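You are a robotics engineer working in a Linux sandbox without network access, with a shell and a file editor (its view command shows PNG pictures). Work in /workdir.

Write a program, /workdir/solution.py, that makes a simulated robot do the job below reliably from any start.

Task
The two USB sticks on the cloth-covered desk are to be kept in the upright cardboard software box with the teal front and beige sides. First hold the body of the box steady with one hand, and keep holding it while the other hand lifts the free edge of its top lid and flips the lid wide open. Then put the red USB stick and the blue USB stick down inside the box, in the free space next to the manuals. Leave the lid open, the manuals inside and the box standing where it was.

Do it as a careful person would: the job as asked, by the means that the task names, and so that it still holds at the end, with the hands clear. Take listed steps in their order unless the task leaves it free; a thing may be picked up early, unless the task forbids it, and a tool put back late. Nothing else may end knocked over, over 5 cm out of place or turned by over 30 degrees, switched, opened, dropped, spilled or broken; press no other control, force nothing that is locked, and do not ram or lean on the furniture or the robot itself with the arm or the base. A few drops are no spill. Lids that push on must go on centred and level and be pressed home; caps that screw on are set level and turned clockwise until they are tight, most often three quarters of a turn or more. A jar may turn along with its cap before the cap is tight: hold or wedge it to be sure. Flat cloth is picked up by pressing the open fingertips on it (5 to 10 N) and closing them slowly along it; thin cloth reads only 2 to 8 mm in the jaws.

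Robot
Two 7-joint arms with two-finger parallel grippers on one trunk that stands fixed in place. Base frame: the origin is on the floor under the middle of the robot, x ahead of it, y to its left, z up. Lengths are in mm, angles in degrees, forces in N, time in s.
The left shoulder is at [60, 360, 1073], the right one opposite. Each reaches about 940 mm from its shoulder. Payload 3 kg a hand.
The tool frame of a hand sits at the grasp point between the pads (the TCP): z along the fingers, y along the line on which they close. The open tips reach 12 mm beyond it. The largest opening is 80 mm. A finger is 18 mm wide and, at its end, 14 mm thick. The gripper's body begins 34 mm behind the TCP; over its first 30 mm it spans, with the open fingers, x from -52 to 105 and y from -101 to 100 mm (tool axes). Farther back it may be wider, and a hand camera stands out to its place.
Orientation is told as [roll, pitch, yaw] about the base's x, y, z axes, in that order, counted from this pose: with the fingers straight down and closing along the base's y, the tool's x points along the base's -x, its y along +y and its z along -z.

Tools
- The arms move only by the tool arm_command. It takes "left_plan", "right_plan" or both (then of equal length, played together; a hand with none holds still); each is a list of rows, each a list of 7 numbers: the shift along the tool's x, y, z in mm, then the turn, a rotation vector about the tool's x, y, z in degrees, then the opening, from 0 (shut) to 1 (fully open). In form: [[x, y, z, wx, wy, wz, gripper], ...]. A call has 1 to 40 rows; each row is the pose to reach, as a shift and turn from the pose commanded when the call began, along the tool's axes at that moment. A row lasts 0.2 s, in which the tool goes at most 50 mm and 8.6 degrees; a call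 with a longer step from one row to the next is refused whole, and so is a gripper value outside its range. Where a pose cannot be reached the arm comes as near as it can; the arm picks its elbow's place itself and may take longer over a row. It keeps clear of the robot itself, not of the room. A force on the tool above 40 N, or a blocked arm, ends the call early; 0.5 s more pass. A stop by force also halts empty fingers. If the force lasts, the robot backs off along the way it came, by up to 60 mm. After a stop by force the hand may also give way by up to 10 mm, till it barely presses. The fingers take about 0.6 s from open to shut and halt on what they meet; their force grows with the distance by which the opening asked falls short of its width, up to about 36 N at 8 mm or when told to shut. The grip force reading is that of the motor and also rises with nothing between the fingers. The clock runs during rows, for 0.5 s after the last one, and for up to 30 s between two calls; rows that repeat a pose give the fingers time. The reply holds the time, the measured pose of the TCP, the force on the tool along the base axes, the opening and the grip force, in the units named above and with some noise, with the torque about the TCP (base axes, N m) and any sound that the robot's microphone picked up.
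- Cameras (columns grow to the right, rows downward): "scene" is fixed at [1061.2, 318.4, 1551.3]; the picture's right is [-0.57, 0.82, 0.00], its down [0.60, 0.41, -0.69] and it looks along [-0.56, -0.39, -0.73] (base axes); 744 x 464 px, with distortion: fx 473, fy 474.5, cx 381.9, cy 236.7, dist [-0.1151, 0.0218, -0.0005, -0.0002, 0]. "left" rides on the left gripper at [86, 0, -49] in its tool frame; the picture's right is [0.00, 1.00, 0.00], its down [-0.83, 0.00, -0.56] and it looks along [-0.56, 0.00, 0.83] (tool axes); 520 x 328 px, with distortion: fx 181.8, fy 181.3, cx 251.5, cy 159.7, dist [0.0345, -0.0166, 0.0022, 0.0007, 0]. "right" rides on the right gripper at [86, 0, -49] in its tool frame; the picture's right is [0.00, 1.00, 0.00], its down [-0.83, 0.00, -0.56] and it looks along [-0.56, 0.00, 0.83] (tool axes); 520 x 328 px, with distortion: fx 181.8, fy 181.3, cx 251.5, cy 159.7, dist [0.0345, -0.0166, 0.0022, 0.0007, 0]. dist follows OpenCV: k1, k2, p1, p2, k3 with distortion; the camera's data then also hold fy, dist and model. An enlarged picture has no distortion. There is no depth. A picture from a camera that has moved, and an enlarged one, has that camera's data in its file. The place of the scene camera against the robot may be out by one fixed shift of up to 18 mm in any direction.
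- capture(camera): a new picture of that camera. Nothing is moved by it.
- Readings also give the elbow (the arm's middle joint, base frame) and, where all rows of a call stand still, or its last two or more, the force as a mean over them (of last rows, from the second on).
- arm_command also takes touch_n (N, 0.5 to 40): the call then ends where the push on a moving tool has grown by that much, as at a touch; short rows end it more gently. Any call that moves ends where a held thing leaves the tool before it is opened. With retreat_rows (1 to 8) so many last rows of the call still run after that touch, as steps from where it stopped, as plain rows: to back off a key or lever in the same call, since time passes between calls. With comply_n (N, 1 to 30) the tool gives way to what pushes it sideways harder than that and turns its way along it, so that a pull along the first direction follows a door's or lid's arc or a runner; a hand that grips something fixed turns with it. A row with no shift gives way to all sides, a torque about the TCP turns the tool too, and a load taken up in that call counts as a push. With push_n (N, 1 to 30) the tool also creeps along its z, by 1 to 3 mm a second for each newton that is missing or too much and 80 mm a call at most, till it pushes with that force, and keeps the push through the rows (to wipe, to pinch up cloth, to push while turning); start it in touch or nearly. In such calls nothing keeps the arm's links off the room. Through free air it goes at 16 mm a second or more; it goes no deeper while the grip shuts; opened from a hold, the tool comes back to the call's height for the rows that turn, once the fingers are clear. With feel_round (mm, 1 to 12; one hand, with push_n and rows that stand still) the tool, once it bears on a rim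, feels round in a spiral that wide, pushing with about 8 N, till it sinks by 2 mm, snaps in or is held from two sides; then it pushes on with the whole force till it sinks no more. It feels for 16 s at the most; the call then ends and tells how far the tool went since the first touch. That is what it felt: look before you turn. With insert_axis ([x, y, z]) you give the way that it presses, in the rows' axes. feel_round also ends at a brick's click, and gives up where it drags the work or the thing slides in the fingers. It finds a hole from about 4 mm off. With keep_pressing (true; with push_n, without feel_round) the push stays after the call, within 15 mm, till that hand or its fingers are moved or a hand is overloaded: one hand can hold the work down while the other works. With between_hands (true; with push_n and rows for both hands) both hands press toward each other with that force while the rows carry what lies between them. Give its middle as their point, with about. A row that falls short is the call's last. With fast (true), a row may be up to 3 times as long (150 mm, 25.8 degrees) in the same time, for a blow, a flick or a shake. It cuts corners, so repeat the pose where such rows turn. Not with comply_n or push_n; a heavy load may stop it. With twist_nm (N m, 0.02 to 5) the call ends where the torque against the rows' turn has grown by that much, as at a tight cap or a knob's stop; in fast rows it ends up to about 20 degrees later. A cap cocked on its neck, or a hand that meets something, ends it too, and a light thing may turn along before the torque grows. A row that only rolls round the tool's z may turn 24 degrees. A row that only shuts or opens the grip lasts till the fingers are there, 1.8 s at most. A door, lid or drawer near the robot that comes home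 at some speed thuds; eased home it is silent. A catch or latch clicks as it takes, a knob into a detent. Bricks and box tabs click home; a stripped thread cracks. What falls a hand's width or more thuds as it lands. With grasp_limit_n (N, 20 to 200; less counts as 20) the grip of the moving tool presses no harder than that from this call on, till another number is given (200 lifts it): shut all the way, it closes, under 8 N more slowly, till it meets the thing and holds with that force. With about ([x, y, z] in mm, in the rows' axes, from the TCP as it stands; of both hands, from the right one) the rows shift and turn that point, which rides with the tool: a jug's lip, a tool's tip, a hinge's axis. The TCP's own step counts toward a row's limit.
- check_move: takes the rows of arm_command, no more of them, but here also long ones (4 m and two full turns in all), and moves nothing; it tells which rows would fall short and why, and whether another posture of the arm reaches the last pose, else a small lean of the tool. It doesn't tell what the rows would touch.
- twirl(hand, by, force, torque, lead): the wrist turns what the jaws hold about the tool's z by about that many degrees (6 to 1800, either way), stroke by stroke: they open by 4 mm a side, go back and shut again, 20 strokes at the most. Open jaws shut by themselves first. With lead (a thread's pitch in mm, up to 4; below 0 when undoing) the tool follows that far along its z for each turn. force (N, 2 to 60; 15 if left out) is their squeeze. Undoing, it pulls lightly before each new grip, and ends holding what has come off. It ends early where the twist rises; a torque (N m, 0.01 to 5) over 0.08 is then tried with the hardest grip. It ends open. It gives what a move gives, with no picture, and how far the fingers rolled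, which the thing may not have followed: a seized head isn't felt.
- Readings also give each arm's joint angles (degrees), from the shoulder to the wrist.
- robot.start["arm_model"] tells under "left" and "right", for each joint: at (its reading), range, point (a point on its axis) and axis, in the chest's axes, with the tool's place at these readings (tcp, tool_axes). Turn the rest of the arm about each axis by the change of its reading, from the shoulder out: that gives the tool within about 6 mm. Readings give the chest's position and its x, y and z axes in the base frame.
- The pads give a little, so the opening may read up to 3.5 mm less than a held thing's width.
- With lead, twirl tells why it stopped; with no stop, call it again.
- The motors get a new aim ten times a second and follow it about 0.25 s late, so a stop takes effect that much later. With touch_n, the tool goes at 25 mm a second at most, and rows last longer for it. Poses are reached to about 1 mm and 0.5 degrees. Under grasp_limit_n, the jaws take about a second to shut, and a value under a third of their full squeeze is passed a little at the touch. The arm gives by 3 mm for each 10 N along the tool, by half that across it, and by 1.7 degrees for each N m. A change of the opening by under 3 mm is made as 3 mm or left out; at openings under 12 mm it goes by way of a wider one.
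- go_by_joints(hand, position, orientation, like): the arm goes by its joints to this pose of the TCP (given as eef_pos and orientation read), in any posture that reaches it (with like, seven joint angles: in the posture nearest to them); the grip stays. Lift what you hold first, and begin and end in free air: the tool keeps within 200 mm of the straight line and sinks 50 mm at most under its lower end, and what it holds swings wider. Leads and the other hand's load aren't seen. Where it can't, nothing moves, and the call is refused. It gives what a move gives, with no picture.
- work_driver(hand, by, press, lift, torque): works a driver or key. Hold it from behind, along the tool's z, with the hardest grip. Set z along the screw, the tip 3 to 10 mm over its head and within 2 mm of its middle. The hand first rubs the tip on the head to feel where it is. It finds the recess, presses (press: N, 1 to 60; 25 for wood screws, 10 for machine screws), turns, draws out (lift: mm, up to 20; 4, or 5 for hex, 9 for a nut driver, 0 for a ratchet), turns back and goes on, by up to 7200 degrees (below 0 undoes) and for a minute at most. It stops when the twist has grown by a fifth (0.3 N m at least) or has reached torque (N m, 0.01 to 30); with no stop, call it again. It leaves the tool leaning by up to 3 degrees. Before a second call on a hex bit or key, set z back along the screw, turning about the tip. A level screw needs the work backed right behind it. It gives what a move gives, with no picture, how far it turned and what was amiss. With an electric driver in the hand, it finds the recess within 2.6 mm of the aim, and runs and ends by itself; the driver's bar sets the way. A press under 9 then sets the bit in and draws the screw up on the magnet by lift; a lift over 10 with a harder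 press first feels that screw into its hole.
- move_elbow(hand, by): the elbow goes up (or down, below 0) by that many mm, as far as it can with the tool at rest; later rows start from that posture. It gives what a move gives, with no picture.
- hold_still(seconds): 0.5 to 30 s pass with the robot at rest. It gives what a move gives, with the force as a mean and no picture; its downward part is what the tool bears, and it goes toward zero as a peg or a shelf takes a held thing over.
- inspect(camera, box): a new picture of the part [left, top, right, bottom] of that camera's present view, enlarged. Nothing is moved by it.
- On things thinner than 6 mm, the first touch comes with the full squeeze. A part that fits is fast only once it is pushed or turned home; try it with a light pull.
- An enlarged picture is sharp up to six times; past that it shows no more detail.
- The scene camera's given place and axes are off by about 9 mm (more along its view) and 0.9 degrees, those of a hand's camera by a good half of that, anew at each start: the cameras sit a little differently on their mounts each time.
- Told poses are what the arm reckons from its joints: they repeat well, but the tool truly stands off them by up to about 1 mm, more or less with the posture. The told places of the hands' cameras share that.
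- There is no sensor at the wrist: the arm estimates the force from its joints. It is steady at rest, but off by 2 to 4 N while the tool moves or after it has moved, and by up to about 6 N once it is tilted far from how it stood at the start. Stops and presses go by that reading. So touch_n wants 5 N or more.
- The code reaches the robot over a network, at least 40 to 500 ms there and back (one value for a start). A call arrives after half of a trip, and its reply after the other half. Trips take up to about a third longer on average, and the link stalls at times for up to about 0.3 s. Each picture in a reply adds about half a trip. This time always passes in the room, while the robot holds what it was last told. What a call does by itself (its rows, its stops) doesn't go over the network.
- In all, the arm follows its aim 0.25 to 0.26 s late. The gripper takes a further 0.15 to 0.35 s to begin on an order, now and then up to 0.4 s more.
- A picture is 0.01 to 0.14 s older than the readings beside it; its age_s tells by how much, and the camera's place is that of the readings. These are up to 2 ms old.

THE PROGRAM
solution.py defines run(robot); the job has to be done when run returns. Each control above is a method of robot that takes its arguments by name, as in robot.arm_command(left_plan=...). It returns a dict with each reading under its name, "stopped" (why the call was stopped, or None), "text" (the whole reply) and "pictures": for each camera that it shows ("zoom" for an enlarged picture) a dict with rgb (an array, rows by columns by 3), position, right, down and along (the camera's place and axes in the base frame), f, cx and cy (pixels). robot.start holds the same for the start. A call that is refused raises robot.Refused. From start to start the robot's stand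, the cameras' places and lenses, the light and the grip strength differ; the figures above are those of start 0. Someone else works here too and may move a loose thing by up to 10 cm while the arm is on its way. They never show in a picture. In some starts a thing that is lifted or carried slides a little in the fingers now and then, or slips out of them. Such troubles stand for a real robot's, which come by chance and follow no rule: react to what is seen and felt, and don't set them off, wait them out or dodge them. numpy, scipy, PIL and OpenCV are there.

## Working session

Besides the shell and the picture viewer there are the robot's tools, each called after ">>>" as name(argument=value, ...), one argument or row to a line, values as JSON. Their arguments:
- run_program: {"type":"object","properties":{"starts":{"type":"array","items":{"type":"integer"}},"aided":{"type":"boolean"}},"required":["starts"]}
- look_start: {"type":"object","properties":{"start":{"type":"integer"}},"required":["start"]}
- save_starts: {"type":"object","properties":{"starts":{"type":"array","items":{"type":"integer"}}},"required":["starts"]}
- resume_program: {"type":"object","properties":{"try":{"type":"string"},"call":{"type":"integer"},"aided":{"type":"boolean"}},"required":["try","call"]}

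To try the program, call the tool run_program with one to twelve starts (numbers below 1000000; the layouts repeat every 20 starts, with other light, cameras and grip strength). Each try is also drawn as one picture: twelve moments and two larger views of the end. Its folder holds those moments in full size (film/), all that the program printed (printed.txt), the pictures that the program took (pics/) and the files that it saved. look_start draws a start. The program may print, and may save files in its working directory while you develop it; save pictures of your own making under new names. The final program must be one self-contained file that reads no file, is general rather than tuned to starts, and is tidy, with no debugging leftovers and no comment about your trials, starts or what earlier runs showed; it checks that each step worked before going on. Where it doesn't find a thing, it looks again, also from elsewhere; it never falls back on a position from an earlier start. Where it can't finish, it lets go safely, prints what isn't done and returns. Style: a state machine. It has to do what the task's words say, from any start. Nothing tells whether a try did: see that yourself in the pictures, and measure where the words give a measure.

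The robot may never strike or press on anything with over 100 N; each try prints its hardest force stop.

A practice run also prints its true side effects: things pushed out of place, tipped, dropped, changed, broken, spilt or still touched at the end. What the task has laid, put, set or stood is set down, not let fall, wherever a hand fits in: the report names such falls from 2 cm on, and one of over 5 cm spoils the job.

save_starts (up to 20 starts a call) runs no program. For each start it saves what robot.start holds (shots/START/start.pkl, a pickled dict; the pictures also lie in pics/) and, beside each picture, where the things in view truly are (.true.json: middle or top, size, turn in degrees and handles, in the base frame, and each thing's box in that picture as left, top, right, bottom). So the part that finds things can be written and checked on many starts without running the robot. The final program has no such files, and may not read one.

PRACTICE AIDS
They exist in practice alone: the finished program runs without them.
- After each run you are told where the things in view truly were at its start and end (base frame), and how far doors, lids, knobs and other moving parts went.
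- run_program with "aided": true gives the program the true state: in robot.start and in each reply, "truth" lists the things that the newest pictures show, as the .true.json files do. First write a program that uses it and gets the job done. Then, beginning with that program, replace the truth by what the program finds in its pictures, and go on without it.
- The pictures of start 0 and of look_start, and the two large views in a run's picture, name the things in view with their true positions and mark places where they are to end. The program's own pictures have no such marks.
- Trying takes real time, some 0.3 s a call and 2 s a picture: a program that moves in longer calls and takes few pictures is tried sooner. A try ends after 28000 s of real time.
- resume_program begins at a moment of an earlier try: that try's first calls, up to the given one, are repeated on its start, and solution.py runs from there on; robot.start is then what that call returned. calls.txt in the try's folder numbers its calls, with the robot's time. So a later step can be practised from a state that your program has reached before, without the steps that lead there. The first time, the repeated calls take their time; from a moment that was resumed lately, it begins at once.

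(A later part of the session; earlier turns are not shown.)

View /workdir/dev/m.png

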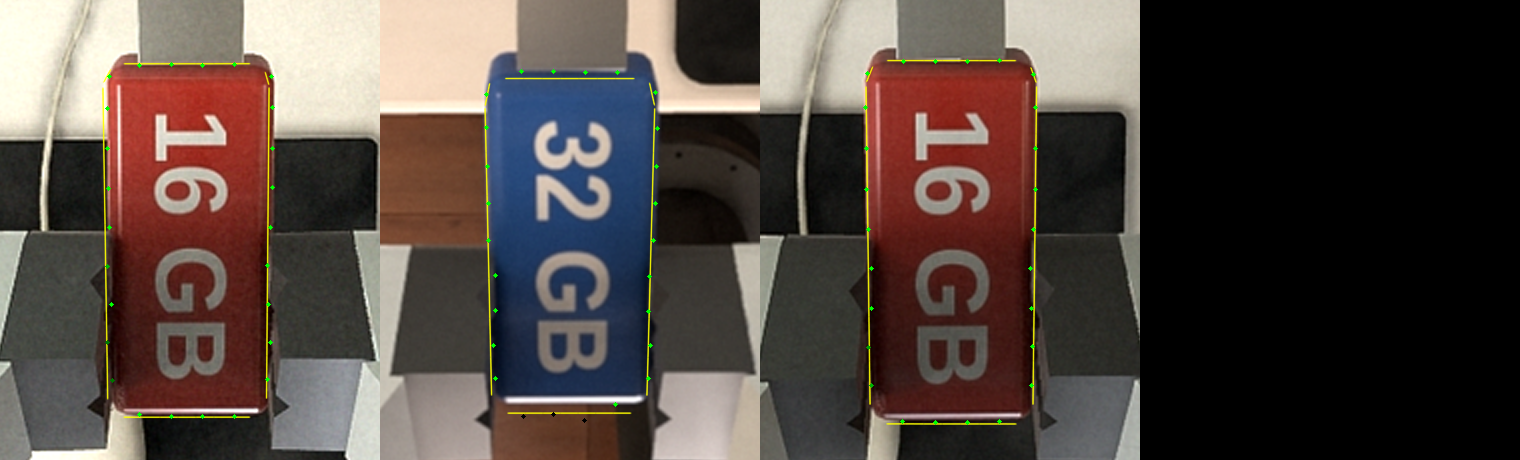

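```bash
cd /workdir/dev; wc -l p?.py; cat mk.sh; cat p0.py p1.py
```

```text
   60 p0.py
  173 p1.py
  160 p2.py
   87 p3.py
   74 p4.py
  175 p5.py
  121 p6.py
  402 p7.py
 1252 total
#!/bin/bash
cd /workdir/dev; cat p0.py p1.py p2.py p3.py p4.py p5.py p6.py p7.py > final.py; cat final.py "$@" > ../solution.py; python -m pyflakes final.py 2>/dev/null; python -c "import ast;ast.parse(open('../solution.py').read())"; wc -l final.py
"""Hold the software box, flip its lid open and put the two USB sticks into the gap beside the manuals.

Lengths are in mm and angles in degrees. A pose is a point and a matrix whose columns are the axes.
"""
from collections import Counter
from copy import copy
from dataclasses import dataclass
from itertools import product

import cv2
import numpy as np
from scipy import ndimage
from scipy.optimize import least_squares
from scipy.spatial import KDTree
from scipy.spatial.transform import Rotation

X, Y, Z = np.eye(3)
DOWN = np.diag([-1.0, 1.0, -1.0])        # fingers down, camera on the robot's side
FLIPPED = np.diag([1.0, -1.0, -1.0])     # fingers down, camera on the far side


# ---------------------------------------------------------------- geometry

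def turn(axis, degrees):
    return Rotation.from_rotvec(np.multiply(axis, degrees), degrees=True).as_matrix()


def unit(v):
    return v / np.maximum(np.linalg.norm(v, axis=-1, keepdims=True), 1e-9)


def grid(*values):
    """Every combination of the given values, one to a row."""
    return np.stack(np.meshgrid(*values, indexing="ij"), -1).reshape(-1, len(values)).astype(float)


def matrix_of(orientation):
    return Rotation.from_euler("xyz", orientation, degrees=True).as_matrix() @ DOWN


def orientation_of(axes):
    m = axes @ DOWN.T
    yaw = np.degrees(np.arctan2(m[1, 0], m[0, 0]))
    m = turn(Z, -yaw) @ m
    return np.array([np.degrees(np.arctan2(-m[1, 2], m[1, 1])), np.degrees(np.arctan2(-m[2, 0], m[0, 0])), yaw])


def placed(poses, points):
    """Points of a thing that stands at the poses (x, y, z, yaw): an array of poses by points by 3."""
    poses = np.atleast_2d(poses)
    c, s = np.cos(np.radians(poses[:, 3:4])), np.sin(np.radians(poses[:, 3:4]))
    x, y, z = np.reshape(points, (-1, 3)).T
    return np.stack([c * x - s * y, s * x + c * y, z + 0 * c], -1) + poses[:, None, :3]


def outline(*corners):
    """The segments that join the corners one after the other."""
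    return np.array(list(zip(corners, corners[1:])), float)


# ---------------------------------------------------------------- pictures

class View:
    """A picture together with the camera that took it; eye replaces the camera's told place."""

    def __init__(self, picture, eye=None):
        self.rgb = np.asarray(picture["rgb"], np.float32)
        self.soft = cv2.GaussianBlur(self.rgb, (0, 0), 0.7)
        self.log = np.log(self.soft + 10)
        self.size = np.array(self.rgb.shape[1::-1])
        self.eye = np.array(picture["position"] if eye is None else eye, float)
        self.axes = np.column_stack([picture["right"], picture["down"], picture["along"]]).astype(float)
        self.focal = np.array([picture["f"], picture.get("fy", picture["f"])], float)
        self.centre = np.array([picture["cx"], picture["cy"]], float)
        self.dist = np.array(picture.get("dist", np.zeros(5)), float)

    def project(self, points):
        """Pixels of the points; those far out of the field of view land outside the picture."""
        local = (np.asarray(points) - self.eye) @ self.axes
        flat = local[..., :2] / np.maximum(local[..., 2:], 1e-3)
        x, y = flat[..., 0], flat[..., 1]
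        k1, k2, p1, p2, k3 = self.dist
        r2 = np.minimum(x * x + y * y, np.sum((0.6 * self.size / self.focal) ** 2))
        gain = 1 + r2 * (k1 + r2 * (k2 + r2 * k3))
        x, y = np.clip(x, -3, 3), np.clip(y, -3, 3)
        bent = np.stack([x * gain + 2 * p1 * x * y + p2 * (r2 + 2 * x * x),
                         y * gain + 2 * p2 * x * y + p1 * (r2 + 2 * y * y)], -1)
        return np.where(local[..., 2:] > 1, bent * self.focal + self.centre, -1e4)

    def ray(self, pixels):
        pixels = np.asarray(pixels, float)
        bent = (pixels.reshape(-1, 1, 2) - self.centre) / self.focal
        flat = cv2.undistortPoints(bent, np.eye(3), self.dist).reshape(pixels.shape)
        return unit(flat @ self.axes[:, :2].T + self.axes[:, 2])

    def at_height(self, pixels, height):
        rays = self.ray(pixels)
        return self.eye + rays * (height - self.eye[2]) / np.minimum(rays[..., 2:], -1e-3)

    def scale_at(self, point):
        """Pixels to a millimetre."""
        return self.focal[0] / np.linalg.norm(point - self.eye)

    def shows(self, pixels, border=1):
        return np.all((pixels >= border) & (pixels <= self.size - 1 - border), -1)

    def match(self, colour):
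        """How well each pixel has the named colour, from 0 to 1."""
        return COLOURS[colour](self.log[..., 0] - self.log[..., 1], self.log[..., 1] - self.log[..., 2])


def ramp(value, low, high):
    return np.clip((value - low) / (high - low), 0, 1)


# Colours by the logarithms of red over green and of green over blue, which shade leaves alone.
COLOURS = {
    "teal": lambda rg, gb: ramp(rg, -0.12, -0.3) * ramp(abs(gb + 0.03), 0.33, 0.2),
    "beige": lambda rg, gb: ramp(gb, 0.12, 0.22) * ramp(abs(rg - 0.15), 0.3, 0.2),
    "red": lambda rg, gb: ramp(rg - np.maximum(gb, 0), 0.3, 0.7),
    "blue": lambda rg, gb: ramp(gb, -0.1, -0.35) * ramp(rg, 0.0, -0.2),
}


def sample(image, pixels):
    """The image at the pixels, zero outside it."""
    flat = np.asarray(pixels, np.float32).reshape(-1, 2)
    padded = np.resize(flat, (-(-len(flat) // 1024), 1024, 2))
    values = cv2.remap(np.asarray(image, np.float32), padded, None, cv2.INTER_LINEAR)
    return values.reshape(-1, *image.shape[2:])[:len(flat)].reshape(pixels.shape[:-1] + image.shape[2:])


def blobs(mask, least):
    """Pixels of the connected patches of a mask, the largest first."""
    count, labels, stats, _ = cv2.connectedComponentsWithStats(mask.astype(np.uint8))
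    order = sorted(range(1, count), key=lambda i: -stats[i, cv2.CC_STAT_AREA])
    return [np.argwhere(labels == i)[:, ::-1].astype(float) for i in order[:20] if stats[i, cv2.CC_STAT_AREA] >= least]


def climb(score, start, spread, rounds=10, count=300):
    """Searches round start for the best score, which takes one guess to a row."""
    random = np.random.default_rng(0)
    best, mean, shape = np.array(start, float), np.array(start, float), np.diag(np.square(spread, dtype=float))
    for _ in range(rounds):
        guesses = np.vstack([best, random.multivariate_normal(mean, shape, count)])
        scores = score(guesses)
        elite = guesses[np.argsort(-scores)[:count // 10]]
        best, mean, shape = elite[0], elite.mean(0), 0.3 * shape + np.cov(elite.T)
    return best, scores.max()


def find_edges(view, segments, reach):
    """Cuts the segments into pieces and seeks the strongest edge beside each.

    Gives for each piece its segment, its place on that, the pixel of the edge, its normal and its strength.
    """
    lengths = np.linalg.norm(np.diff(view.project(segments), axis=1)[:, 0], axis=1)
    counts = np.clip(np.round(lengths / 16), 1, 8).astype(int)
    index = np.repeat(np.arange(len(segments)), counts)
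    part = np.concatenate([(np.arange(n) + 0.5) / n for n in counts])
    along = part[:, None] + np.linspace(-0.35, 0.35, 7) / counts[index, None]
    pixels = view.project(segments[index, :1] + along[..., None] * np.diff(segments, axis=1)[index])
    normal = unit(pixels[:, -1] - pixels[:, 0])[:, ::-1] * [1, -1]
    offsets = np.arange(-reach - 1.5, reach + 1.6, 0.5)
    across = pixels[:, None] + offsets[:, None, None] * normal[:, None, None]
    profile = sample(view.soft, across).mean(2)
    profile = profile / (profile.mean((1, 2), keepdims=True) + 10)
    slope = np.linalg.norm(profile[:, 4:] - profile[:, :-4], axis=-1)
    offsets = offsets[2:-2]
    peaks = (slope[:, 1:-1] >= slope[:, :-2]) & (slope[:, 1:-1] > slope[:, 2:])
    merit = peaks * np.minimum(slope[:, 1:-1], 0.5) * np.exp(-(offsets[1:-1] / reach) ** 2)
    rows, peak = np.arange(len(index)), merit.argmax(1) + 1
    before, top, after = (slope[rows, peak + step] for step in (-1, 0, 1))
    offset = offsets[peak] + 0.25 * np.clip((after - before) / np.maximum(2 * top - before - after, 1e-6), -1, 1)
    strength = ramp(top, 0.03, 0.15) * (merit.max(1) > 0)
    keep = view.shows(across).all((1, 2)) & (lengths[index] > 3)
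    return [v[keep] for v in (index, part, pixels[:, 3] + offset[:, None] * normal, normal, strength)]


def fit_edges(views, model, start, spread, reaches):
    """Fits the segments model(values, view) to the edges in the views.

    spread tells how far the values may lie from start. Gives the values and the share of the edges that fits.
    """
    values = start = np.array(start, float)

    def gaps(guess):
        out = []
        for view, (index, part, pixel, normal, _) in zip(views, found):
            a, b = model(guess, view, values)[index].swapaxes(0, 1)
            out.append(np.sum((view.project(a + part[:, None] * (b - a)) - pixel) * normal, 1))
        return np.concatenate(out)

    for reach in reaches:
        found = [find_edges(view, model(values, view, values), reach) for view in views]
        weight = np.concatenate([f[-1] for f in found])
        if len(weight) < 4:
            return values, 0.0
        fit = least_squares(lambda v: np.r_[gaps(v) * weight, (v - start) / spread * 0.3], values,
                            loss="cauchy", f_scale=reach / 4, x_scale=spread, max_nfev=20).x
        share = np.mean((np.abs(gaps(fit)) < 1.2) * weight)
        values = fit
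    return values, share


# The border between a finger's dark pad and its light body, in tool axes from the pad's face.
PAD_BORDER = outline((7.9, 9.6, 10.9), (8.3, 9.4, -4.9), (8.7, 8.1, -5.2), (-8.9, 8.2, -5.0))


def camera_place(view, tcp, axes, opening):
    """Where a hand's camera truly sits, in tool axes, by where it sees its own fingers; and how well they fit."""
    brightness = view.log.mean(-1)
    along = np.linspace(0.1, 0.9, 6)[:, None]
    border = PAD_BORDER + Y * opening / 2
    top, back = (a + along * (b - a) for a, b in border[[0, 2]])
    points = np.array([top + 1.2 * Y, top + 3 * Y, top - 1.2 * Y, top - 5 * Y, back + 1.2 * Y, back - 1.2 * Y])

    def contrast(shifts):
        total = 0
        for side in (1, -1):
            seen = sample(brightness, view.project(tcp + (points * [1, side, 1] - shifts[:, None, None]) @ axes.T))
            light, dark = seen[:, :2].reshape(len(seen), -1), seen[:, 2:4].reshape(len(seen), -1)
            total += np.minimum(light.min(1) - dark.max(1), 0.7) - light.std(1) - dark.std(1)
            total += np.minimum(seen[:, 4] - seen[:, 5], 0.4).mean(1)
        return total

    shifts = grid(*[np.arange(-18, 18.1, 1.5)] * 3)
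    rough, _ = climb(contrast, shifts[contrast(shifts).argmax()], [1.5] * 3, rounds=5)
    both = np.concatenate([border, border * [1, -1, 1]])
    shift, share = fit_edges([view], lambda v, *_: tcp + (both - v) @ axes.T, rough, np.full(3, 3.0), (3, 2, 2))
    return (view.eye - tcp) @ axes + shift, share
```

```bash
cd /workdir/dev; cat p2.py p3.py p4.py
```

```text
# ---------------------------------------------------------------- the box
# Its own axes: the origin in the middle of its top, x along it toward the lid's teal stripe, y out of the teal front.

HALF_LENGTH, HALF_WIDTH, BOX_HEIGHT = 69.5, 29.0, 137.0
STRIPE = 47.5                            # where the lid's teal stripe begins


def cuboid_edges(low, high, eye):
    """The edges of a cuboid that an eye, given in the cuboid's axes, can see."""
    bounds = np.array([low, high], float)
    facing = np.array([eye < bounds[0], eye > bounds[1]])
    edges = []
    for (a, b, c), i, j in product(((0, 1, 2), (1, 2, 0), (2, 0, 1)), (0, 1), (0, 1)):
        if facing[i, b] or facing[j, c]:
            edge = bounds.copy()
            edge[:, b], edge[:, c] = bounds[i, b], bounds[j, c]
            edges.append(edge)
    return np.array(edges)


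def local(pose, points):
    return (np.asarray(points) - pose[:3]) @ turn(Z, pose[3])


def box_patches():
    """Patches of the shut box and just beside it: points, outward normal, colour and weight."""
    length, width, upper = np.linspace(-62, 62, 7), np.linspace(-23, 23, 3), np.linspace(-80, -8, 4)
    beside = np.r_[grid([-79, 79], [HALF_WIDTH], upper), grid(length, [19], [0]), grid(length, [HALF_WIDTH], [-147])]
    round_stripe = np.r_[grid([60], [-37], [0]), grid([78], width, [0])]
    return [(grid(length, [HALF_WIDTH], upper), Y, "teal", 2.0), (beside, Y, "teal", -1.0),
            (grid([55, 64], width, [0]), Z, "teal", 1.0), (round_stripe, Z, "teal", -0.5),
            (grid(np.linspace(-62, 42, 6), width, [0]), Z, "beige", 1.0),
            (grid(length, [HALF_WIDTH + 8], [0]), Z, "beige", -0.3),
            (grid([-HALF_LENGTH], width, np.linspace(-125, -10, 5)), -X, "beige", 0.7)]


def box_likeness(views):
    """A score of how much the views look like the shut box at given poses."""
    maps = [{c: cv2.GaussianBlur(v.match(c), (0, 0), 1.2) for c in ("teal", "beige")} for v in views]
    patches = box_patches()

    def score(poses):
        total = np.zeros(len(poses))
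        for points, normal, colour, weight in patches:
            world = placed(poses, points)
            outward = placed(poses, normal)[:, 0] - poses[:, :3]
            for view, colours in zip(views, maps):
                facing = ramp(np.sum(unit(view.eye - world.mean(1)) * outward, 1), 0.05, 0.35)
                pixels = view.project(world)
                seen = sample(colours[colour], pixels) - (0.3 * view.shows(pixels) if weight > 0 else 0)
                total += weight * facing * seen.mean(1)
        return total

    return score


def search_box(views):
    """The likeliest pose of the shut box, sought along the rays through teal patches; and its score."""
    score = box_likeness(views)
    guesses = []
    for view in views:
        for blob in blobs(cv2.blur(view.match("teal"), (3, 3)) > 0.5, 25)[:8]:
            centres = view.eye + np.arange(120, 1300, 20)[:, None] * view.ray(blob.mean(0))
            for yaw, patch in product(range(-45, 46, 15), ([0, HALF_WIDTH, -45], [60, 0, 0])):
                tops = centres - turn(Z, yaw) @ patch
                guesses += [[*top, yaw] for top in tops if 350 < top[0] < 950 and 750 < top[2] < 1100]
    if not guesses:
        return None, 0.0
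    guesses = np.array(guesses)
    starts = guesses[np.argsort(-score(guesses))[:4]]
    return max((climb(score, start, [15, 15, 15, 8], count=200) for start in starts), key=lambda found: found[1])


def shut_box_edges(pose, view, about):
    edges = cuboid_edges([-HALF_LENGTH, -HALF_WIDTH, -BOX_HEIGHT], [HALF_LENGTH, HALF_WIDTH, 0], local(about, view.eye))
    stripe = outline((STRIPE, -HALF_WIDTH, 0), (STRIPE, HALF_WIDTH, 0))
    return placed(pose, np.r_[edges, stripe]).reshape(-1, 2, 3)


def open_box_edges(pose, view, about):
    """From above, the inner side of the rim stands out most; from the side, the outline."""
    eye = local(about, view.eye)
    if eye[2] > 100:
        edges = outline(*np.array([(-1, -1, 0), (1, -1, 0), (1, 1, 0), (-1, 1, 0), (-1, -1, 0)]) * [HALF_LENGTH - 1.2, HALF_WIDTH - 1.2, 0])
    else:
        edges = cuboid_edges([-HALF_LENGTH, -HALF_WIDTH, -BOX_HEIGHT], [HALF_LENGTH, HALF_WIDTH, -0.7], eye)
    return placed(pose, edges).reshape(-1, 2, 3)


def measure_box(view, last, edges=shut_box_edges, height_known=True):
    """The pose of the box in one close view, near its last pose or wherever it has been moved; or None."""
    def fit(guess):
        return fit_edges([view], edges, guess, np.array([5, 5, 1 if height_known else 8, 3]), (9, 6, 4, 2.5, 2))

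    def sound(found):
        return found[1] * (not height_known or abs(found[0][2] - last[2]) < 6)

    best = fit(last)
    if sound(best) < 0.75:
        score = box_likeness([view])
        guesses = last + grid(*[np.arange(-120, 121, 12)] * 2, [0], [-20, -10, 0, 10, 20])
        rough, _ = climb(score, guesses[score(guesses).argmax()], [8, 8, 1 if height_known else 10, 4])
        fits = [fit(np.r_[view.eye + (rough[:3] - view.eye) * far, rough[3]]) for far in np.arange(0.85, 1.16, 0.05)]
        best = max([best] + fits, key=sound)
    return best[0] if sound(best) >= 0.6 else None


def lid_corners(angle):
    edge = 2 * HALF_WIDTH * np.array([np.cos(np.radians(angle)), np.sin(np.radians(angle))]) - [HALF_WIDTH, 0]
    return np.array([(-HALF_LENGTH, -HALF_WIDTH, 0), (-HALF_LENGTH, *edge), (HALF_LENGTH, *edge), (HALF_LENGTH, -HALF_WIDTH, 0)])


def lid_angle(view, pose):
    """How far the lid stands open, seen from above; None if its outline is not found."""
    def model(values, *_):
        return placed(pose + [values[1], values[2], 0, 0], outline(*lid_corners(values[0]))).reshape(-1, 2, 3)

    def covered(angle):
        a, b, c, d = placed(pose, lid_corners(angle))[0]
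        across = grid(np.linspace(0.1, 0.8, 8), np.linspace(0.1, 0.9, 6))
        return sample(beige, view.project(a + across[:, :1] * (d - a) + across[:, 1:] * (b - a))).mean()

    beige = view.match("beige")
    fits = [fit_edges([view], model, [angle, 0, 0], np.array([10, 0.5, 0.5]), (8, 4, 2)) for angle in range(0, 171, 10)]
    values, share = max(fits, key=lambda found: found[1] * covered(found[0][0]))
    return values[0] if share > 0.5 else None


def find_gap(view, pose):
    """The middle of the dark gap beside the manuals, across the box; None if there is none to take a stick."""
    across, along = np.arange(-HALF_WIDTH + 1, HALF_WIDTH - 0.9, 0.5), np.linspace(-50, 50, 21)
    pixels = view.project(placed(pose, grid(along, across, [-4]))[0])
    profile = np.median(sample(view.soft.mean(-1), pixels).reshape(len(along), -1), 0)
    runs, count = ndimage.label(profile < 0.55 * np.percentile(profile, 80))
    widest = max((across[runs == i + 1] for i in range(count)), key=len, default=across[:1])
    return widest.mean() if 15 < np.ptp(widest) < 40 else None


def gap_floor(view, pose, gap):
    """The floor of the gap as a picture, one pixel to the millimetre."""
    along, across = np.arange(-62, 63), gap + np.arange(-6, 7)
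    pixels = view.project(placed(pose, grid(along, across, [20 - BOX_HEIGHT]))[0])
    return sample(cv2.GaussianBlur(view.rgb, (0, 0), 1.5), pixels).reshape(len(along), len(across), 3)


def floor_change(before, after):
    """How much some stick-sized part of the gap's floor has changed, beyond a change of the light."""
    change = after - before * np.median(after + 2, (0, 1)) / np.median(before + 2, (0, 1))
    return np.linalg.norm(ndimage.uniform_filter(change, (12, 5, 1)), axis=-1).max()


def box_points(pose, angle, gap):
    """Points all over the rim of the open box, the manuals and the lid."""
    length = np.linspace(-HALF_LENGTH, HALF_LENGTH, 29)
    rim = np.r_[grid(length, [-HALF_WIDTH, HALF_WIDTH], [0]), grid(length[[0, -1]], np.linspace(-HALF_WIDTH, HALF_WIDTH, 13), [0])]
    manuals = grid(length, np.linspace(2 * gap + HALF_WIDTH, HALF_WIDTH, 8), [-6])
    lid = np.concatenate([np.linspace(*lid_corners(angle)[:2] * [0, 1, 1], 13) + x * X for x in length])
    return placed(pose, np.r_[rim, manuals, lid])[0]


# ---------------------------------------------------------------- the sticks
# Only the coloured body is sought: the origin in its middle, x along it, y across its broad face.

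STICK = np.array([20.6, 9.3, 5.0])       # half sizes of the body
PLUG = 12.0                              # the metal plug stands out this far at one end
ROUNDING = 2.0
PINCH = np.array([0.0, 0.0, 7.0])        # where the pads press on it, in tool axes
HUES = {"red": (1, -1, 0), "blue": (-1, 0, 1)}


def stick_outline(centre, axes, view, about_centre, about_axes):
    """The outline of the rounded body; which edges form it is settled at the pose "about"."""
    core = STICK - ROUNDING
    eye = (view.eye - about_centre) @ about_axes
    edges = []
    for (a, b, c), i, j in product(((0, 1, 2), (1, 2, 0), (2, 0, 1)), (-1, 1), (-1, 1)):
        if (i * eye[b] > core[b]) != (j * eye[c] > core[c]):
            edge = np.array([-core, core])
            edge[:, b], edge[:, c] = i * core[b], j * core[c]
            if a == 1 and j * eye[c] > core[c]:
                edge[:, b] = 0           # the plug may hide the far half of this end
            outward = unit(np.cross(edge[1] - edge[0], eye - edge[0]))
            edges.append(edge + ROUNDING * outward * np.sign(outward @ edge[0]))
    return centre + np.array(edges) @ axes.T


def silhouette(view, colour, point):
    """The view reduced to the stick's hue, without the print that a stick at that point would show."""
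    brush = np.ones((2 * int(1.6 * view.scale_at(point)) + 1,) * 2)
    pure, bright = (cv2.morphologyEx(image @ np.float32(HUES[colour]), cv2.MORPH_CLOSE, brush) for image in (view.log, view.soft))
    plain = copy(view)
    plain.soft = 100 + np.dstack([60 * np.clip(pure, -0.2, 0.8), 1.5 * bright])
    return plain


def lying(pose, on_edge):
    return pose[:3], turn(Z, pose[3]) @ turn(X, 90 * on_edge)


def stick_likeness(views, colour, on_edge):
    """A score of how much the views look like the stick lying at given poses."""
    length, width, height = STICK[[0, 2, 1]] if on_edge else STICK
    inside = grid(np.linspace(3 - length, length - 3, 7), [2.5 - width, 0, width - 2.5], [height - 1.5])
    beside = grid(np.linspace(-length, length, 5), [-width - 5.5, width + 5.5], [0])
    beyond = grid([-length - 5.5, length + 5.5], [-4, 4], [0])
    maps = [view.match(colour) for view in views]

    def score(poses):
        total = np.zeros(len(poses))
        for view, seen in zip(views, maps):
            on, side, end = (sample(seen, view.project(placed(poses, p))) for p in (inside, beside, beyond))
            ends = np.minimum(on[:, :6].mean(1), on[:, -6:].mean(1))
            shown = view.shows(view.project(poses[:, :3]))
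            total += np.maximum((on.mean(1) + ends) / 2 - side.mean(1) - end.mean(1), -0.1) - 0.1 * shown
        return total

    return score


def search_stick(views, colour, heights):
    """Poses at which the stick may lie, as (score, pose, on edge), the likeliest first."""
    scores = [stick_likeness(views, colour, on_edge) for on_edge in (False, True)]
    found = []
    for view in views:
        mask = cv2.morphologyEx((view.match(colour) > 0.4).astype(np.uint8), cv2.MORPH_CLOSE, np.ones((3, 3)))
        for blob in blobs(mask, 12):
            middle = blob.mean(0)
            flat = view.at_height(blob, heights.mean())[:, :2]
            long = np.linalg.eigh(np.cov(flat.T))[1][:, 1]
            centres = np.array([view.at_height(middle, h) for h in heights])
            guesses = np.c_[centres, np.full(len(heights), np.degrees(np.arctan2(long[1], long[0])))]
            for on_edge, score in enumerate(scores):
                values = score(guesses)
                if values.max() > 0.1:
                    pose, value = climb(score, guesses[values.argmax()], [2, 2, 3, 6], rounds=4, count=100)
                    found.append((value, pose, bool(on_edge)))
    return sorted(found, key=lambda f: -f[0])


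def measure_stick(views, colour, guess, on_edge, spread=(5, 5, 8, 10)):
    """The pose of the lying stick from its outline, and the share of the outline that fits."""
    def model(pose, view, about):
        return stick_outline(*lying(pose, on_edge), view, *lying(about, on_edge))
    reaches = np.maximum(np.array([7, 4, 2, 1, 0]) * views[0].scale_at(guess[:3]), 2)
    return fit_edges([silhouette(view, colour, guess[:3]) for view in views], model, guess, np.array(spread), reaches)


def measure_held(view, colour, hand_pose, last):
    """How the stick sits in the fingers, as its centre and axes in tool axes; None if it is not seen there."""
    point, axes = hand_pose
    centre, body = last

    def held(values):
        pivot = turn(Y, values[3])
        return pivot @ (centre + values[:3] - PINCH) + PINCH, pivot @ body

    def model(values, view, about):
        (now, now_axes), (then, then_axes) = held(values), held(about)
        return stick_outline(point + axes @ now, axes @ now_axes, view, point + axes @ then, axes @ then_axes)

    def fit(start):
        return fit_edges([plain], model, start, np.array([4, 2, 4, 8]), (24, 14, 7, 4, 3))

    plain = silhouette(view, colour, point)
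    best = fit(np.zeros(4))
    if best[1] < 0.65:
        starts = product((0, -7, 7), (0, -12, 12, -25, 25, -40, 40))
        best = max((fit([*slide * body[:, 0], pivot]) for slide, pivot in starts), key=lambda found: found[1])
    return held(best[0]) if best[1] > 0.5 else None


# ---------------------------------------------------------------- obstacles

def raised_points(views, rows, ground):
    """Points of whatever stands on the ground, by how details shift between views; only the upper rows are used."""
    levels = ground + np.r_[-40, -20, -10, np.arange(-4, 64, 4), np.arange(64, 140, 8)]
    details = [view.soft / (cv2.GaussianBlur(view.soft, (0, 0), 6).mean(-1, keepdims=True) + 25) for view in views]
    details = [detail - cv2.GaussianBlur(detail, (0, 0), 3) for detail in details]
    pixels = grid(np.arange(rows), np.arange(60, views[0].size[0] - 60))[:, ::-1].reshape(rows, -1, 2)
    clouds = []
    for view, detail in zip(views, details):
        rays, own = view.ray(pixels), sample(detail, pixels)
        fall = rays / np.minimum(rays[..., 2:], -0.1)
        costs = np.zeros((len(levels), *pixels.shape[:2]))
        for cost, level in zip(costs, levels):
            for other, image in zip(views, details):
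                if other is not view:
                    seen = other.project(view.eye + fall * (level - view.eye[2]))
                    cost += cv2.GaussianBlur(np.abs(sample(image, seen) - own).mean(-1), (0, 0), 1.5) / (len(views) - 1)
                    cost += 9 * ~(other.shows(seen, 3) & (seen[..., 1] < rows))
        least, height = costs.min(0), levels[costs.argmin(0)]
        flat = costs[levels <= ground + 4].min(0)
        rival = np.where(np.abs(levels[:, None, None] - height) > 16, costs, 9).min(0)
        texture = cv2.GaussianBlur(np.abs(own).mean(-1), (0, 0), 1)
        sure = (least < 0.6 * np.minimum(np.minimum(flat, rival), texture)) & (flat - least > 0.008)
        sure &= (costs[levels == ground][0] < 4) & (height >= ground + 12) & (height < levels[-1])
        clouds.append((view.eye + fall * (height[..., None] - view.eye[2]))[sure])
    confirmed = [cloud[KDTree(np.vstack(clouds[:i] + clouds[i + 1:])).query(cloud)[0] < 5] for i, cloud in enumerate(clouds)]
    return np.unique(np.round(np.vstack(confirmed) / 3), axis=0) * 3


def hand_parts(opening):
    """The hand as cuboids in tool axes, each by two opposite corners."""
    finger = np.array([[(-9.5, 0, -5), (9.5, 14, 12)], [(-10.5, 0, -13), (10.5, 20, -5)], [(-10.5, 0, -34), (10.5, 26, -13)]])
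    body = [[(-21, -102, -110), (21, 102, -34)], [(-30, -50, -110), (30, 50, -55)], [(-53, -18, -82), (-21, 18, -42)],
            [(21, -8, -98), (90, 8, -62)], [(74, -18, -84), (112, 18, -46)], [(-60, -102, -240), (60, 102, -108)]]
    finger = finger + Y * opening / 2
    return np.concatenate([finger, finger * [1, -1, 1], body])


def headroom(obstacles, pose, opening, margin):
    """How far the hand can sink from the pose until it comes within the margin of an obstacle; below 0 if it is too low."""
    point, axes = pose
    parts = hand_parts(opening)
    up = np.where(np.abs(axes[2]) < 1e-6, 1e-6, axes[2])
    middle = (parts.mean(1)[:, None] - (obstacles - point) @ axes) / up
    half = (np.ptp(parts, axis=1)[:, None] / 2 + margin) / np.abs(up)
    enter, leave = (middle - half).max(-1), (middle + half).min(-1)
    return enter[enter < leave].min(initial=1000)
```

```bash
cd /workdir/dev; cat p5.py p6.py
```

```text
# ---------------------------------------------------------------- the robot

class Trouble(Exception):
    """A step did not go as planned."""


def require(condition, otherwise):
    if not condition:
        raise Trouble(otherwise)


def angle_between(axes, other):
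    return np.degrees(Rotation.from_matrix(axes.T @ other).magnitude())


class Arm:
    """The kinematics of one arm."""

    LINK_RADIUS = 72
    SEEDS = [(15, 50, 10, 80, forearm, 40, wrist) for forearm in (-50, 55) for wrist in (-130, -40, 50)] + [(78, 79, -78, 98, 12, 68, 95)]

    def __init__(self, start, side):
        model = start["arm_model"][side]
        chest, origin = np.transpose(start["chest axes"]), np.array(start["chest position"])
        self.rest, (self.low, self.high) = np.array(model["at"]), np.transpose(model["range"])
        self.pivots, self.hinges = model["point"] @ chest.T + origin, unit(model["axis"] @ chest.T)
        self.tcp, self.tool = chest @ model["tcp"] + origin, chest @ np.transpose(model["tool_axes"])

    def forward(self, joints):
        """The tool's pose, and a point and the direction of each joint's axis."""
        steps = Rotation.from_rotvec(self.hinges * (joints - self.rest)[:, None], degrees=True).as_matrix()
        axes, shift, pivots, hinges = np.eye(3), np.zeros(3), [], []
        for pivot, hinge, step in zip(self.pivots, self.hinges, steps):
            pivots.append(axes @ pivot + shift)
            hinges.append(axes @ hinge)
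            shift, axes = shift + axes @ (pivot - step @ pivot), axes @ step
        return axes @ self.tcp + shift, axes @ self.tool, np.array(pivots), np.array(hinges)

    def inverse(self, pose, seed, centring=20):
        """Joints near the seed that reach the pose, drawn away from their limits; or None."""
        joints = np.array(seed, float)
        for count in range(70):
            point, axes, pivots, hinges = self.forward(joints)
            error = np.r_[pose[0] - point, 300 * Rotation.from_matrix(pose[1] @ axes.T).as_rotvec()]
            pull = centring * (count < 35)
            if np.linalg.norm(error) < 0.5 and not pull:
                return joints
            jacobian = np.vstack([np.cross(hinges, point - pivots).T, 300 * hinges.T])
            damped = jacobian.T @ np.linalg.inv(jacobian @ jacobian.T + 25 * np.eye(6))
            outward = ((2 * joints - self.low - self.high) / (self.high - self.low)) ** 5
            step = np.degrees(damped @ error) - pull * (np.eye(7) - damped @ jacobian) @ outward
            joints = np.clip(joints + step * 15 / max(np.abs(step).max(), 15), self.low + 5, self.high - 5)
        return None

    def clears(self, joints, obstacles, ground):
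        """Whether forearm and wrist stay off the obstacles and the ground under them."""
        elbow, wrist, flange = self.forward(joints)[2][[3, 4, 6]]
        spine = np.r_[np.linspace(elbow, wrist, 9), [flange]]
        gaps = spine[:, None] - obstacles
        gaps[..., 2] = np.maximum(gaps[..., 2], 0)
        return min(np.linalg.norm(gaps, axis=-1).min(initial=1000), spine[:, 2].min() - ground) > self.LINK_RADIUS

    def posture(self, poses, seeds, obstacles, ground):
        """Joints for the first pose from which the arm can go on through the others; or None."""
        if any(np.linalg.norm(point - 207 * axes[:, 2] - self.pivots[0]) > 810 for point, axes in poses):
            return None
        for seed in seeds:
            path = [self.inverse(poses[-1], seed)]
            for pose in poses[-2::-1]:
                if path[-1] is not None:
                    path.append(self.inverse(pose, path[-1], centring=0))
            if path[-1] is not None and all(self.clears(joints, obstacles, ground) for joints in path):
                return path[-1]
        return None


class Link:
    """Calls to the robot, and the newest readings."""

    def __init__(self, robot):
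        self.robot, self.readings = robot, robot.start

    def call(self, name, **arguments):
        try:
            reply = getattr(self.robot, name)(**arguments)
        except self.robot.Refused as refusal:
            raise Trouble(f"{name} was refused: {refusal}") from refusal
        if "left_eef_pos" in reply:
            self.readings = reply
        return reply

    def capture(self, camera):
        return self.call("capture", camera=camera)["pictures"][camera]


class Hand:
    """One arm with its gripper and its camera."""

    def __init__(self, link, side):
        self.link, self.side, self.arm = link, side, Arm(link.robot.start, side)
        self.asked_opening = self.opening
        self.camera = None               # a view in tool axes

    point = property(lambda self: np.array(self.link.readings[f"{self.side}_eef_pos"]))
    axes = property(lambda self: matrix_of(self.link.readings[f"{self.side}_orientation"]))
    pose = property(lambda self: (self.point, self.axes))
    opening = property(lambda self: self.link.readings[f"{self.side}_opening"])
    joints = property(lambda self: np.array(self.link.readings[f"{self.side}_joint angles"]))

    def calibrate(self, picture):
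        """Settles where the camera sits on the hand; tells whether it saw the fingers well."""
        view = View(picture)
        place, share = camera_place(view, *self.pose, self.opening)
        view.eye = place if share > 0.5 else (view.eye - self.point) @ self.axes
        view.axes = self.axes.T @ view.axes
        self.camera = view
        return share > 0.5

    def look(self, target=None, span=None):
        """A new view: all of it, or a part round the target that is about span wide there."""
        if target is None:
            picture = self.link.capture(self.side)
        else:
            target, size = (target - self.point) @ self.axes, self.camera.size
            half = size / 2 * np.clip(span * self.camera.scale_at(target) / size[0], 0.17, 1)
            middle = np.clip(self.camera.project(target), half, size - half)
            box = np.round(np.r_[middle - half, middle + half]).astype(int).tolist()
            picture = self.link.call("inspect", camera=self.side, box=box)["pictures"]["zoom"]
        return View(picture, self.point + self.axes @ self.camera.eye)

    def send(self, path, **options):
        point, axes = self.pose
        rows = [[*(p - point) @ axes, *Rotation.from_matrix(axes.T @ a).as_rotvec(degrees=True), min(self.asked_opening / 80, 1)]
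                for p, a in path]
        return self.link.call("arm_command", **{f"{self.side}_plan": np.array(rows).tolist()}, **options)

    def move(self, *poses, step=40, **options):
        """Goes straight through the poses; gives why it was stopped, or None."""
        path = [self.pose]
        for point, axes in poses:
            start, start_axes = path[-1]
            spin = Rotation.from_matrix(start_axes.T @ axes).as_rotvec(degrees=True)
            count = int(max(np.linalg.norm(point - start) / step, np.linalg.norm(spin) / 7.5)) + 1
            path += [(start + (point - start) * k, start_axes @ turn(spin, k)) for k in np.arange(1, count + 1) / count]
        for first in range(1, len(path), 40):
            stopped = self.send(path[first:first + 40], **options)["stopped"]
            if stopped:
                return stopped
        return None

    def confirm(self, pose, stopped):
        require(not stopped, stopped)
        there = np.linalg.norm(self.point - pose[0]) < 5 and angle_between(self.axes, pose[1]) < 3
        require(there, f"the {self.side} hand fell short of its aim")

    def go(self, *poses, **options):
        self.confirm(poses[-1], self.move(*poses, **options))

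    def rise_to(self, height):
        if self.point[2] < height - 5:
            self.go((np.r_[self.point[:2], height], self.axes), step=25)

    def swing(self, pose, joints):
        """Goes to the pose by the joints, in the posture nearest to the given one."""
        require(joints is not None, f"the {self.side} hand cannot reach its aim")
        reply = self.link.call("go_by_joints", hand=self.side, position=pose[0].tolist(),
                               orientation=orientation_of(pose[1]).tolist(), like=joints.tolist())
        self.confirm(pose, reply["stopped"])

    def grip(self, opening, **options):
        """Moves only the fingers; gives the reply."""
        self.asked_opening = opening
        return self.send([self.pose] * 8, **options)


# ---------------------------------------------------------------- ways to take a stick and to put it in

def leaning(tilt, heading=0.0):
    """Tool axes with the fingers down and tilted toward the heading, and the camera on that side."""
    return turn(Z, heading) @ turn(Y, -tilt) @ FLIPPED


def raised(pose, height):
    return pose[0] + height * Z, pose[1]


def at_level(pose, level):
    return np.r_[pose[0][:2], level], pose[1]


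@dataclass(frozen=True)
class Stick:
    """A stick that lies somewhere."""
    pose: np.ndarray
    on_edge: bool

    @property
    def half_sizes(self):
        return STICK[[0, 2, 1]] if self.on_edge else STICK

    @property
    def ground(self):
        return self.pose[2] - self.half_sizes[2]

    def covers(self, points):
        return np.all(np.abs(local(self.pose, points)) < self.half_sizes + [PLUG + 6, 6, 12], 1)

    def top_points(self):
        length, width, height = self.half_sizes
        return placed(self.pose, grid(np.linspace(-1, 1, 15) * (length + PLUG), [-width, 0, width], [height]))[0]


@dataclass(frozen=True)
class Grasp:
    """A way to take a stick, tilted so that it will point into the gap."""
    side: str
    quarter: int                         # the heading, in quarter turns from the stick's; odd: by its ends
    tilt: float
    skew: float
    roll: float

    @property
    def by_ends(self):
        return self.quarter % 2 == 1

    def width(self, stick):
        return 2 * STICK[0] + PLUG if self.by_ends else 2 * stick.half_sizes[1]

    def opening(self, stick):
        return 80 if self.by_ends else self.width(stick) + 17

    def heading(self, stick):
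        return stick.pose[3] + 90 * self.quarter

    def pose(self, stick):
        """The hand's pose when its fingertips touch the ground beside the stick."""
        axes = turn(Z, self.heading(stick) + self.skew) @ turn(X, self.roll) @ leaning(self.tilt)
        tips = grid([-9, 9], np.array([-1, 1]) * (self.opening(stick) / 2 + 12), [12]) @ axes.T
        behind = (2 if self.by_ends else 10) * np.sign(self.tilt) * turn(Z, self.heading(stick)) @ X
        return np.r_[stick.pose[:2] - behind[:2], stick.ground - tips[:, 2].min()], axes

    def held(self, stick):
        """The stick's centre and axes in tool axes, once the pads have drawn it straight."""
        axes = leaning(self.tilt, self.heading(stick))
        centre, body = lying(stick.pose, stick.on_edge)
        return (centre - self.pose(stick)[0]) @ axes, axes.T @ body


def grasps(stick, nearer_side, failed):
    """All grasps, each with the margin that it must keep from other things; the best first, those like failed ones later."""
    choices = []
    for side, quarter, tilt, skew, roll, margin in product(
            ("left", "right"), range(4), (28, 35, 20, 42, 48, 12, -20), (0, 8, -8, 16, -16), (0, 10, -10), (10, 6, 3)):
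        grasp = Grasp(side, quarter, tilt, skew, roll)
        if not grasp.by_ends or (tilt > 25 and abs(skew) < 10 and not roll):
            cost = (abs(abs(tilt) - 29) / 8 + abs(skew) / 10 + abs(roll) / 4 + 18 / margin + 2 * (tilt < 0) + 3 * grasp.by_ends
                    + 4 * (side != nearer_side) - np.cos(np.radians(grasp.heading(stick))))
            cost += sum(2 + 3 * (other.tilt == tilt) for other in failed if (other.side, other.quarter) == (side, quarter))
            choices.append((cost, grasp, margin))
    return [choice[1:] for choice in sorted(choices, key=lambda choice: choice[0])]


@dataclass(frozen=True)
class Insertion:
    """A way to lower a held stick into the gap, with its broad face along the gap."""
    along: float                         # where along the gap
    face: float
    spin: float
    lean: float

    def pose(self, box, gap, held):
        """The hand's pose when the stick's lower end is level with the rim."""
        centre, body = held
        stick_axes = turn(Z, box[3]) @ turn(X, self.lean) @ turn(Y, self.spin) @ turn(X, self.face)
        lower_end = -stick_axes @ (STICK * np.round(stick_axes[2]))
        axes = stick_axes @ body.T
        return placed(box, [self.along, gap, 0])[0, 0] - lower_end - axes @ centre, axes


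def insertion_depth(obstacles, pose, openings):
    return min(18, *(headroom(obstacles, pose, opening, 3) for opening in openings))


def insertions(box, gap, held, obstacles, openings, along):
    """The insertions that get the stick below the rim, the best first."""
    choices = []
    for values in product((along, -along), (90, -90), (90, -90, 0, 180), (0, 10, -10)):
        insertion = Insertion(*values)
        pose = insertion.pose(box, gap, held)
        depth = insertion_depth(obstacles, pose, openings)
        if depth > -4 and pose[1][2, 2] < 0.1:
            toward_front = pose[1][:, 2] @ turn(Z, box[3]) @ Y
            choices.append((abs(insertion.lean) + 4 * (insertion.along != along) + 3 * toward_front - depth, insertion))
    return [choice[1] for choice in sorted(choices, key=lambda choice: choice[0])]
```

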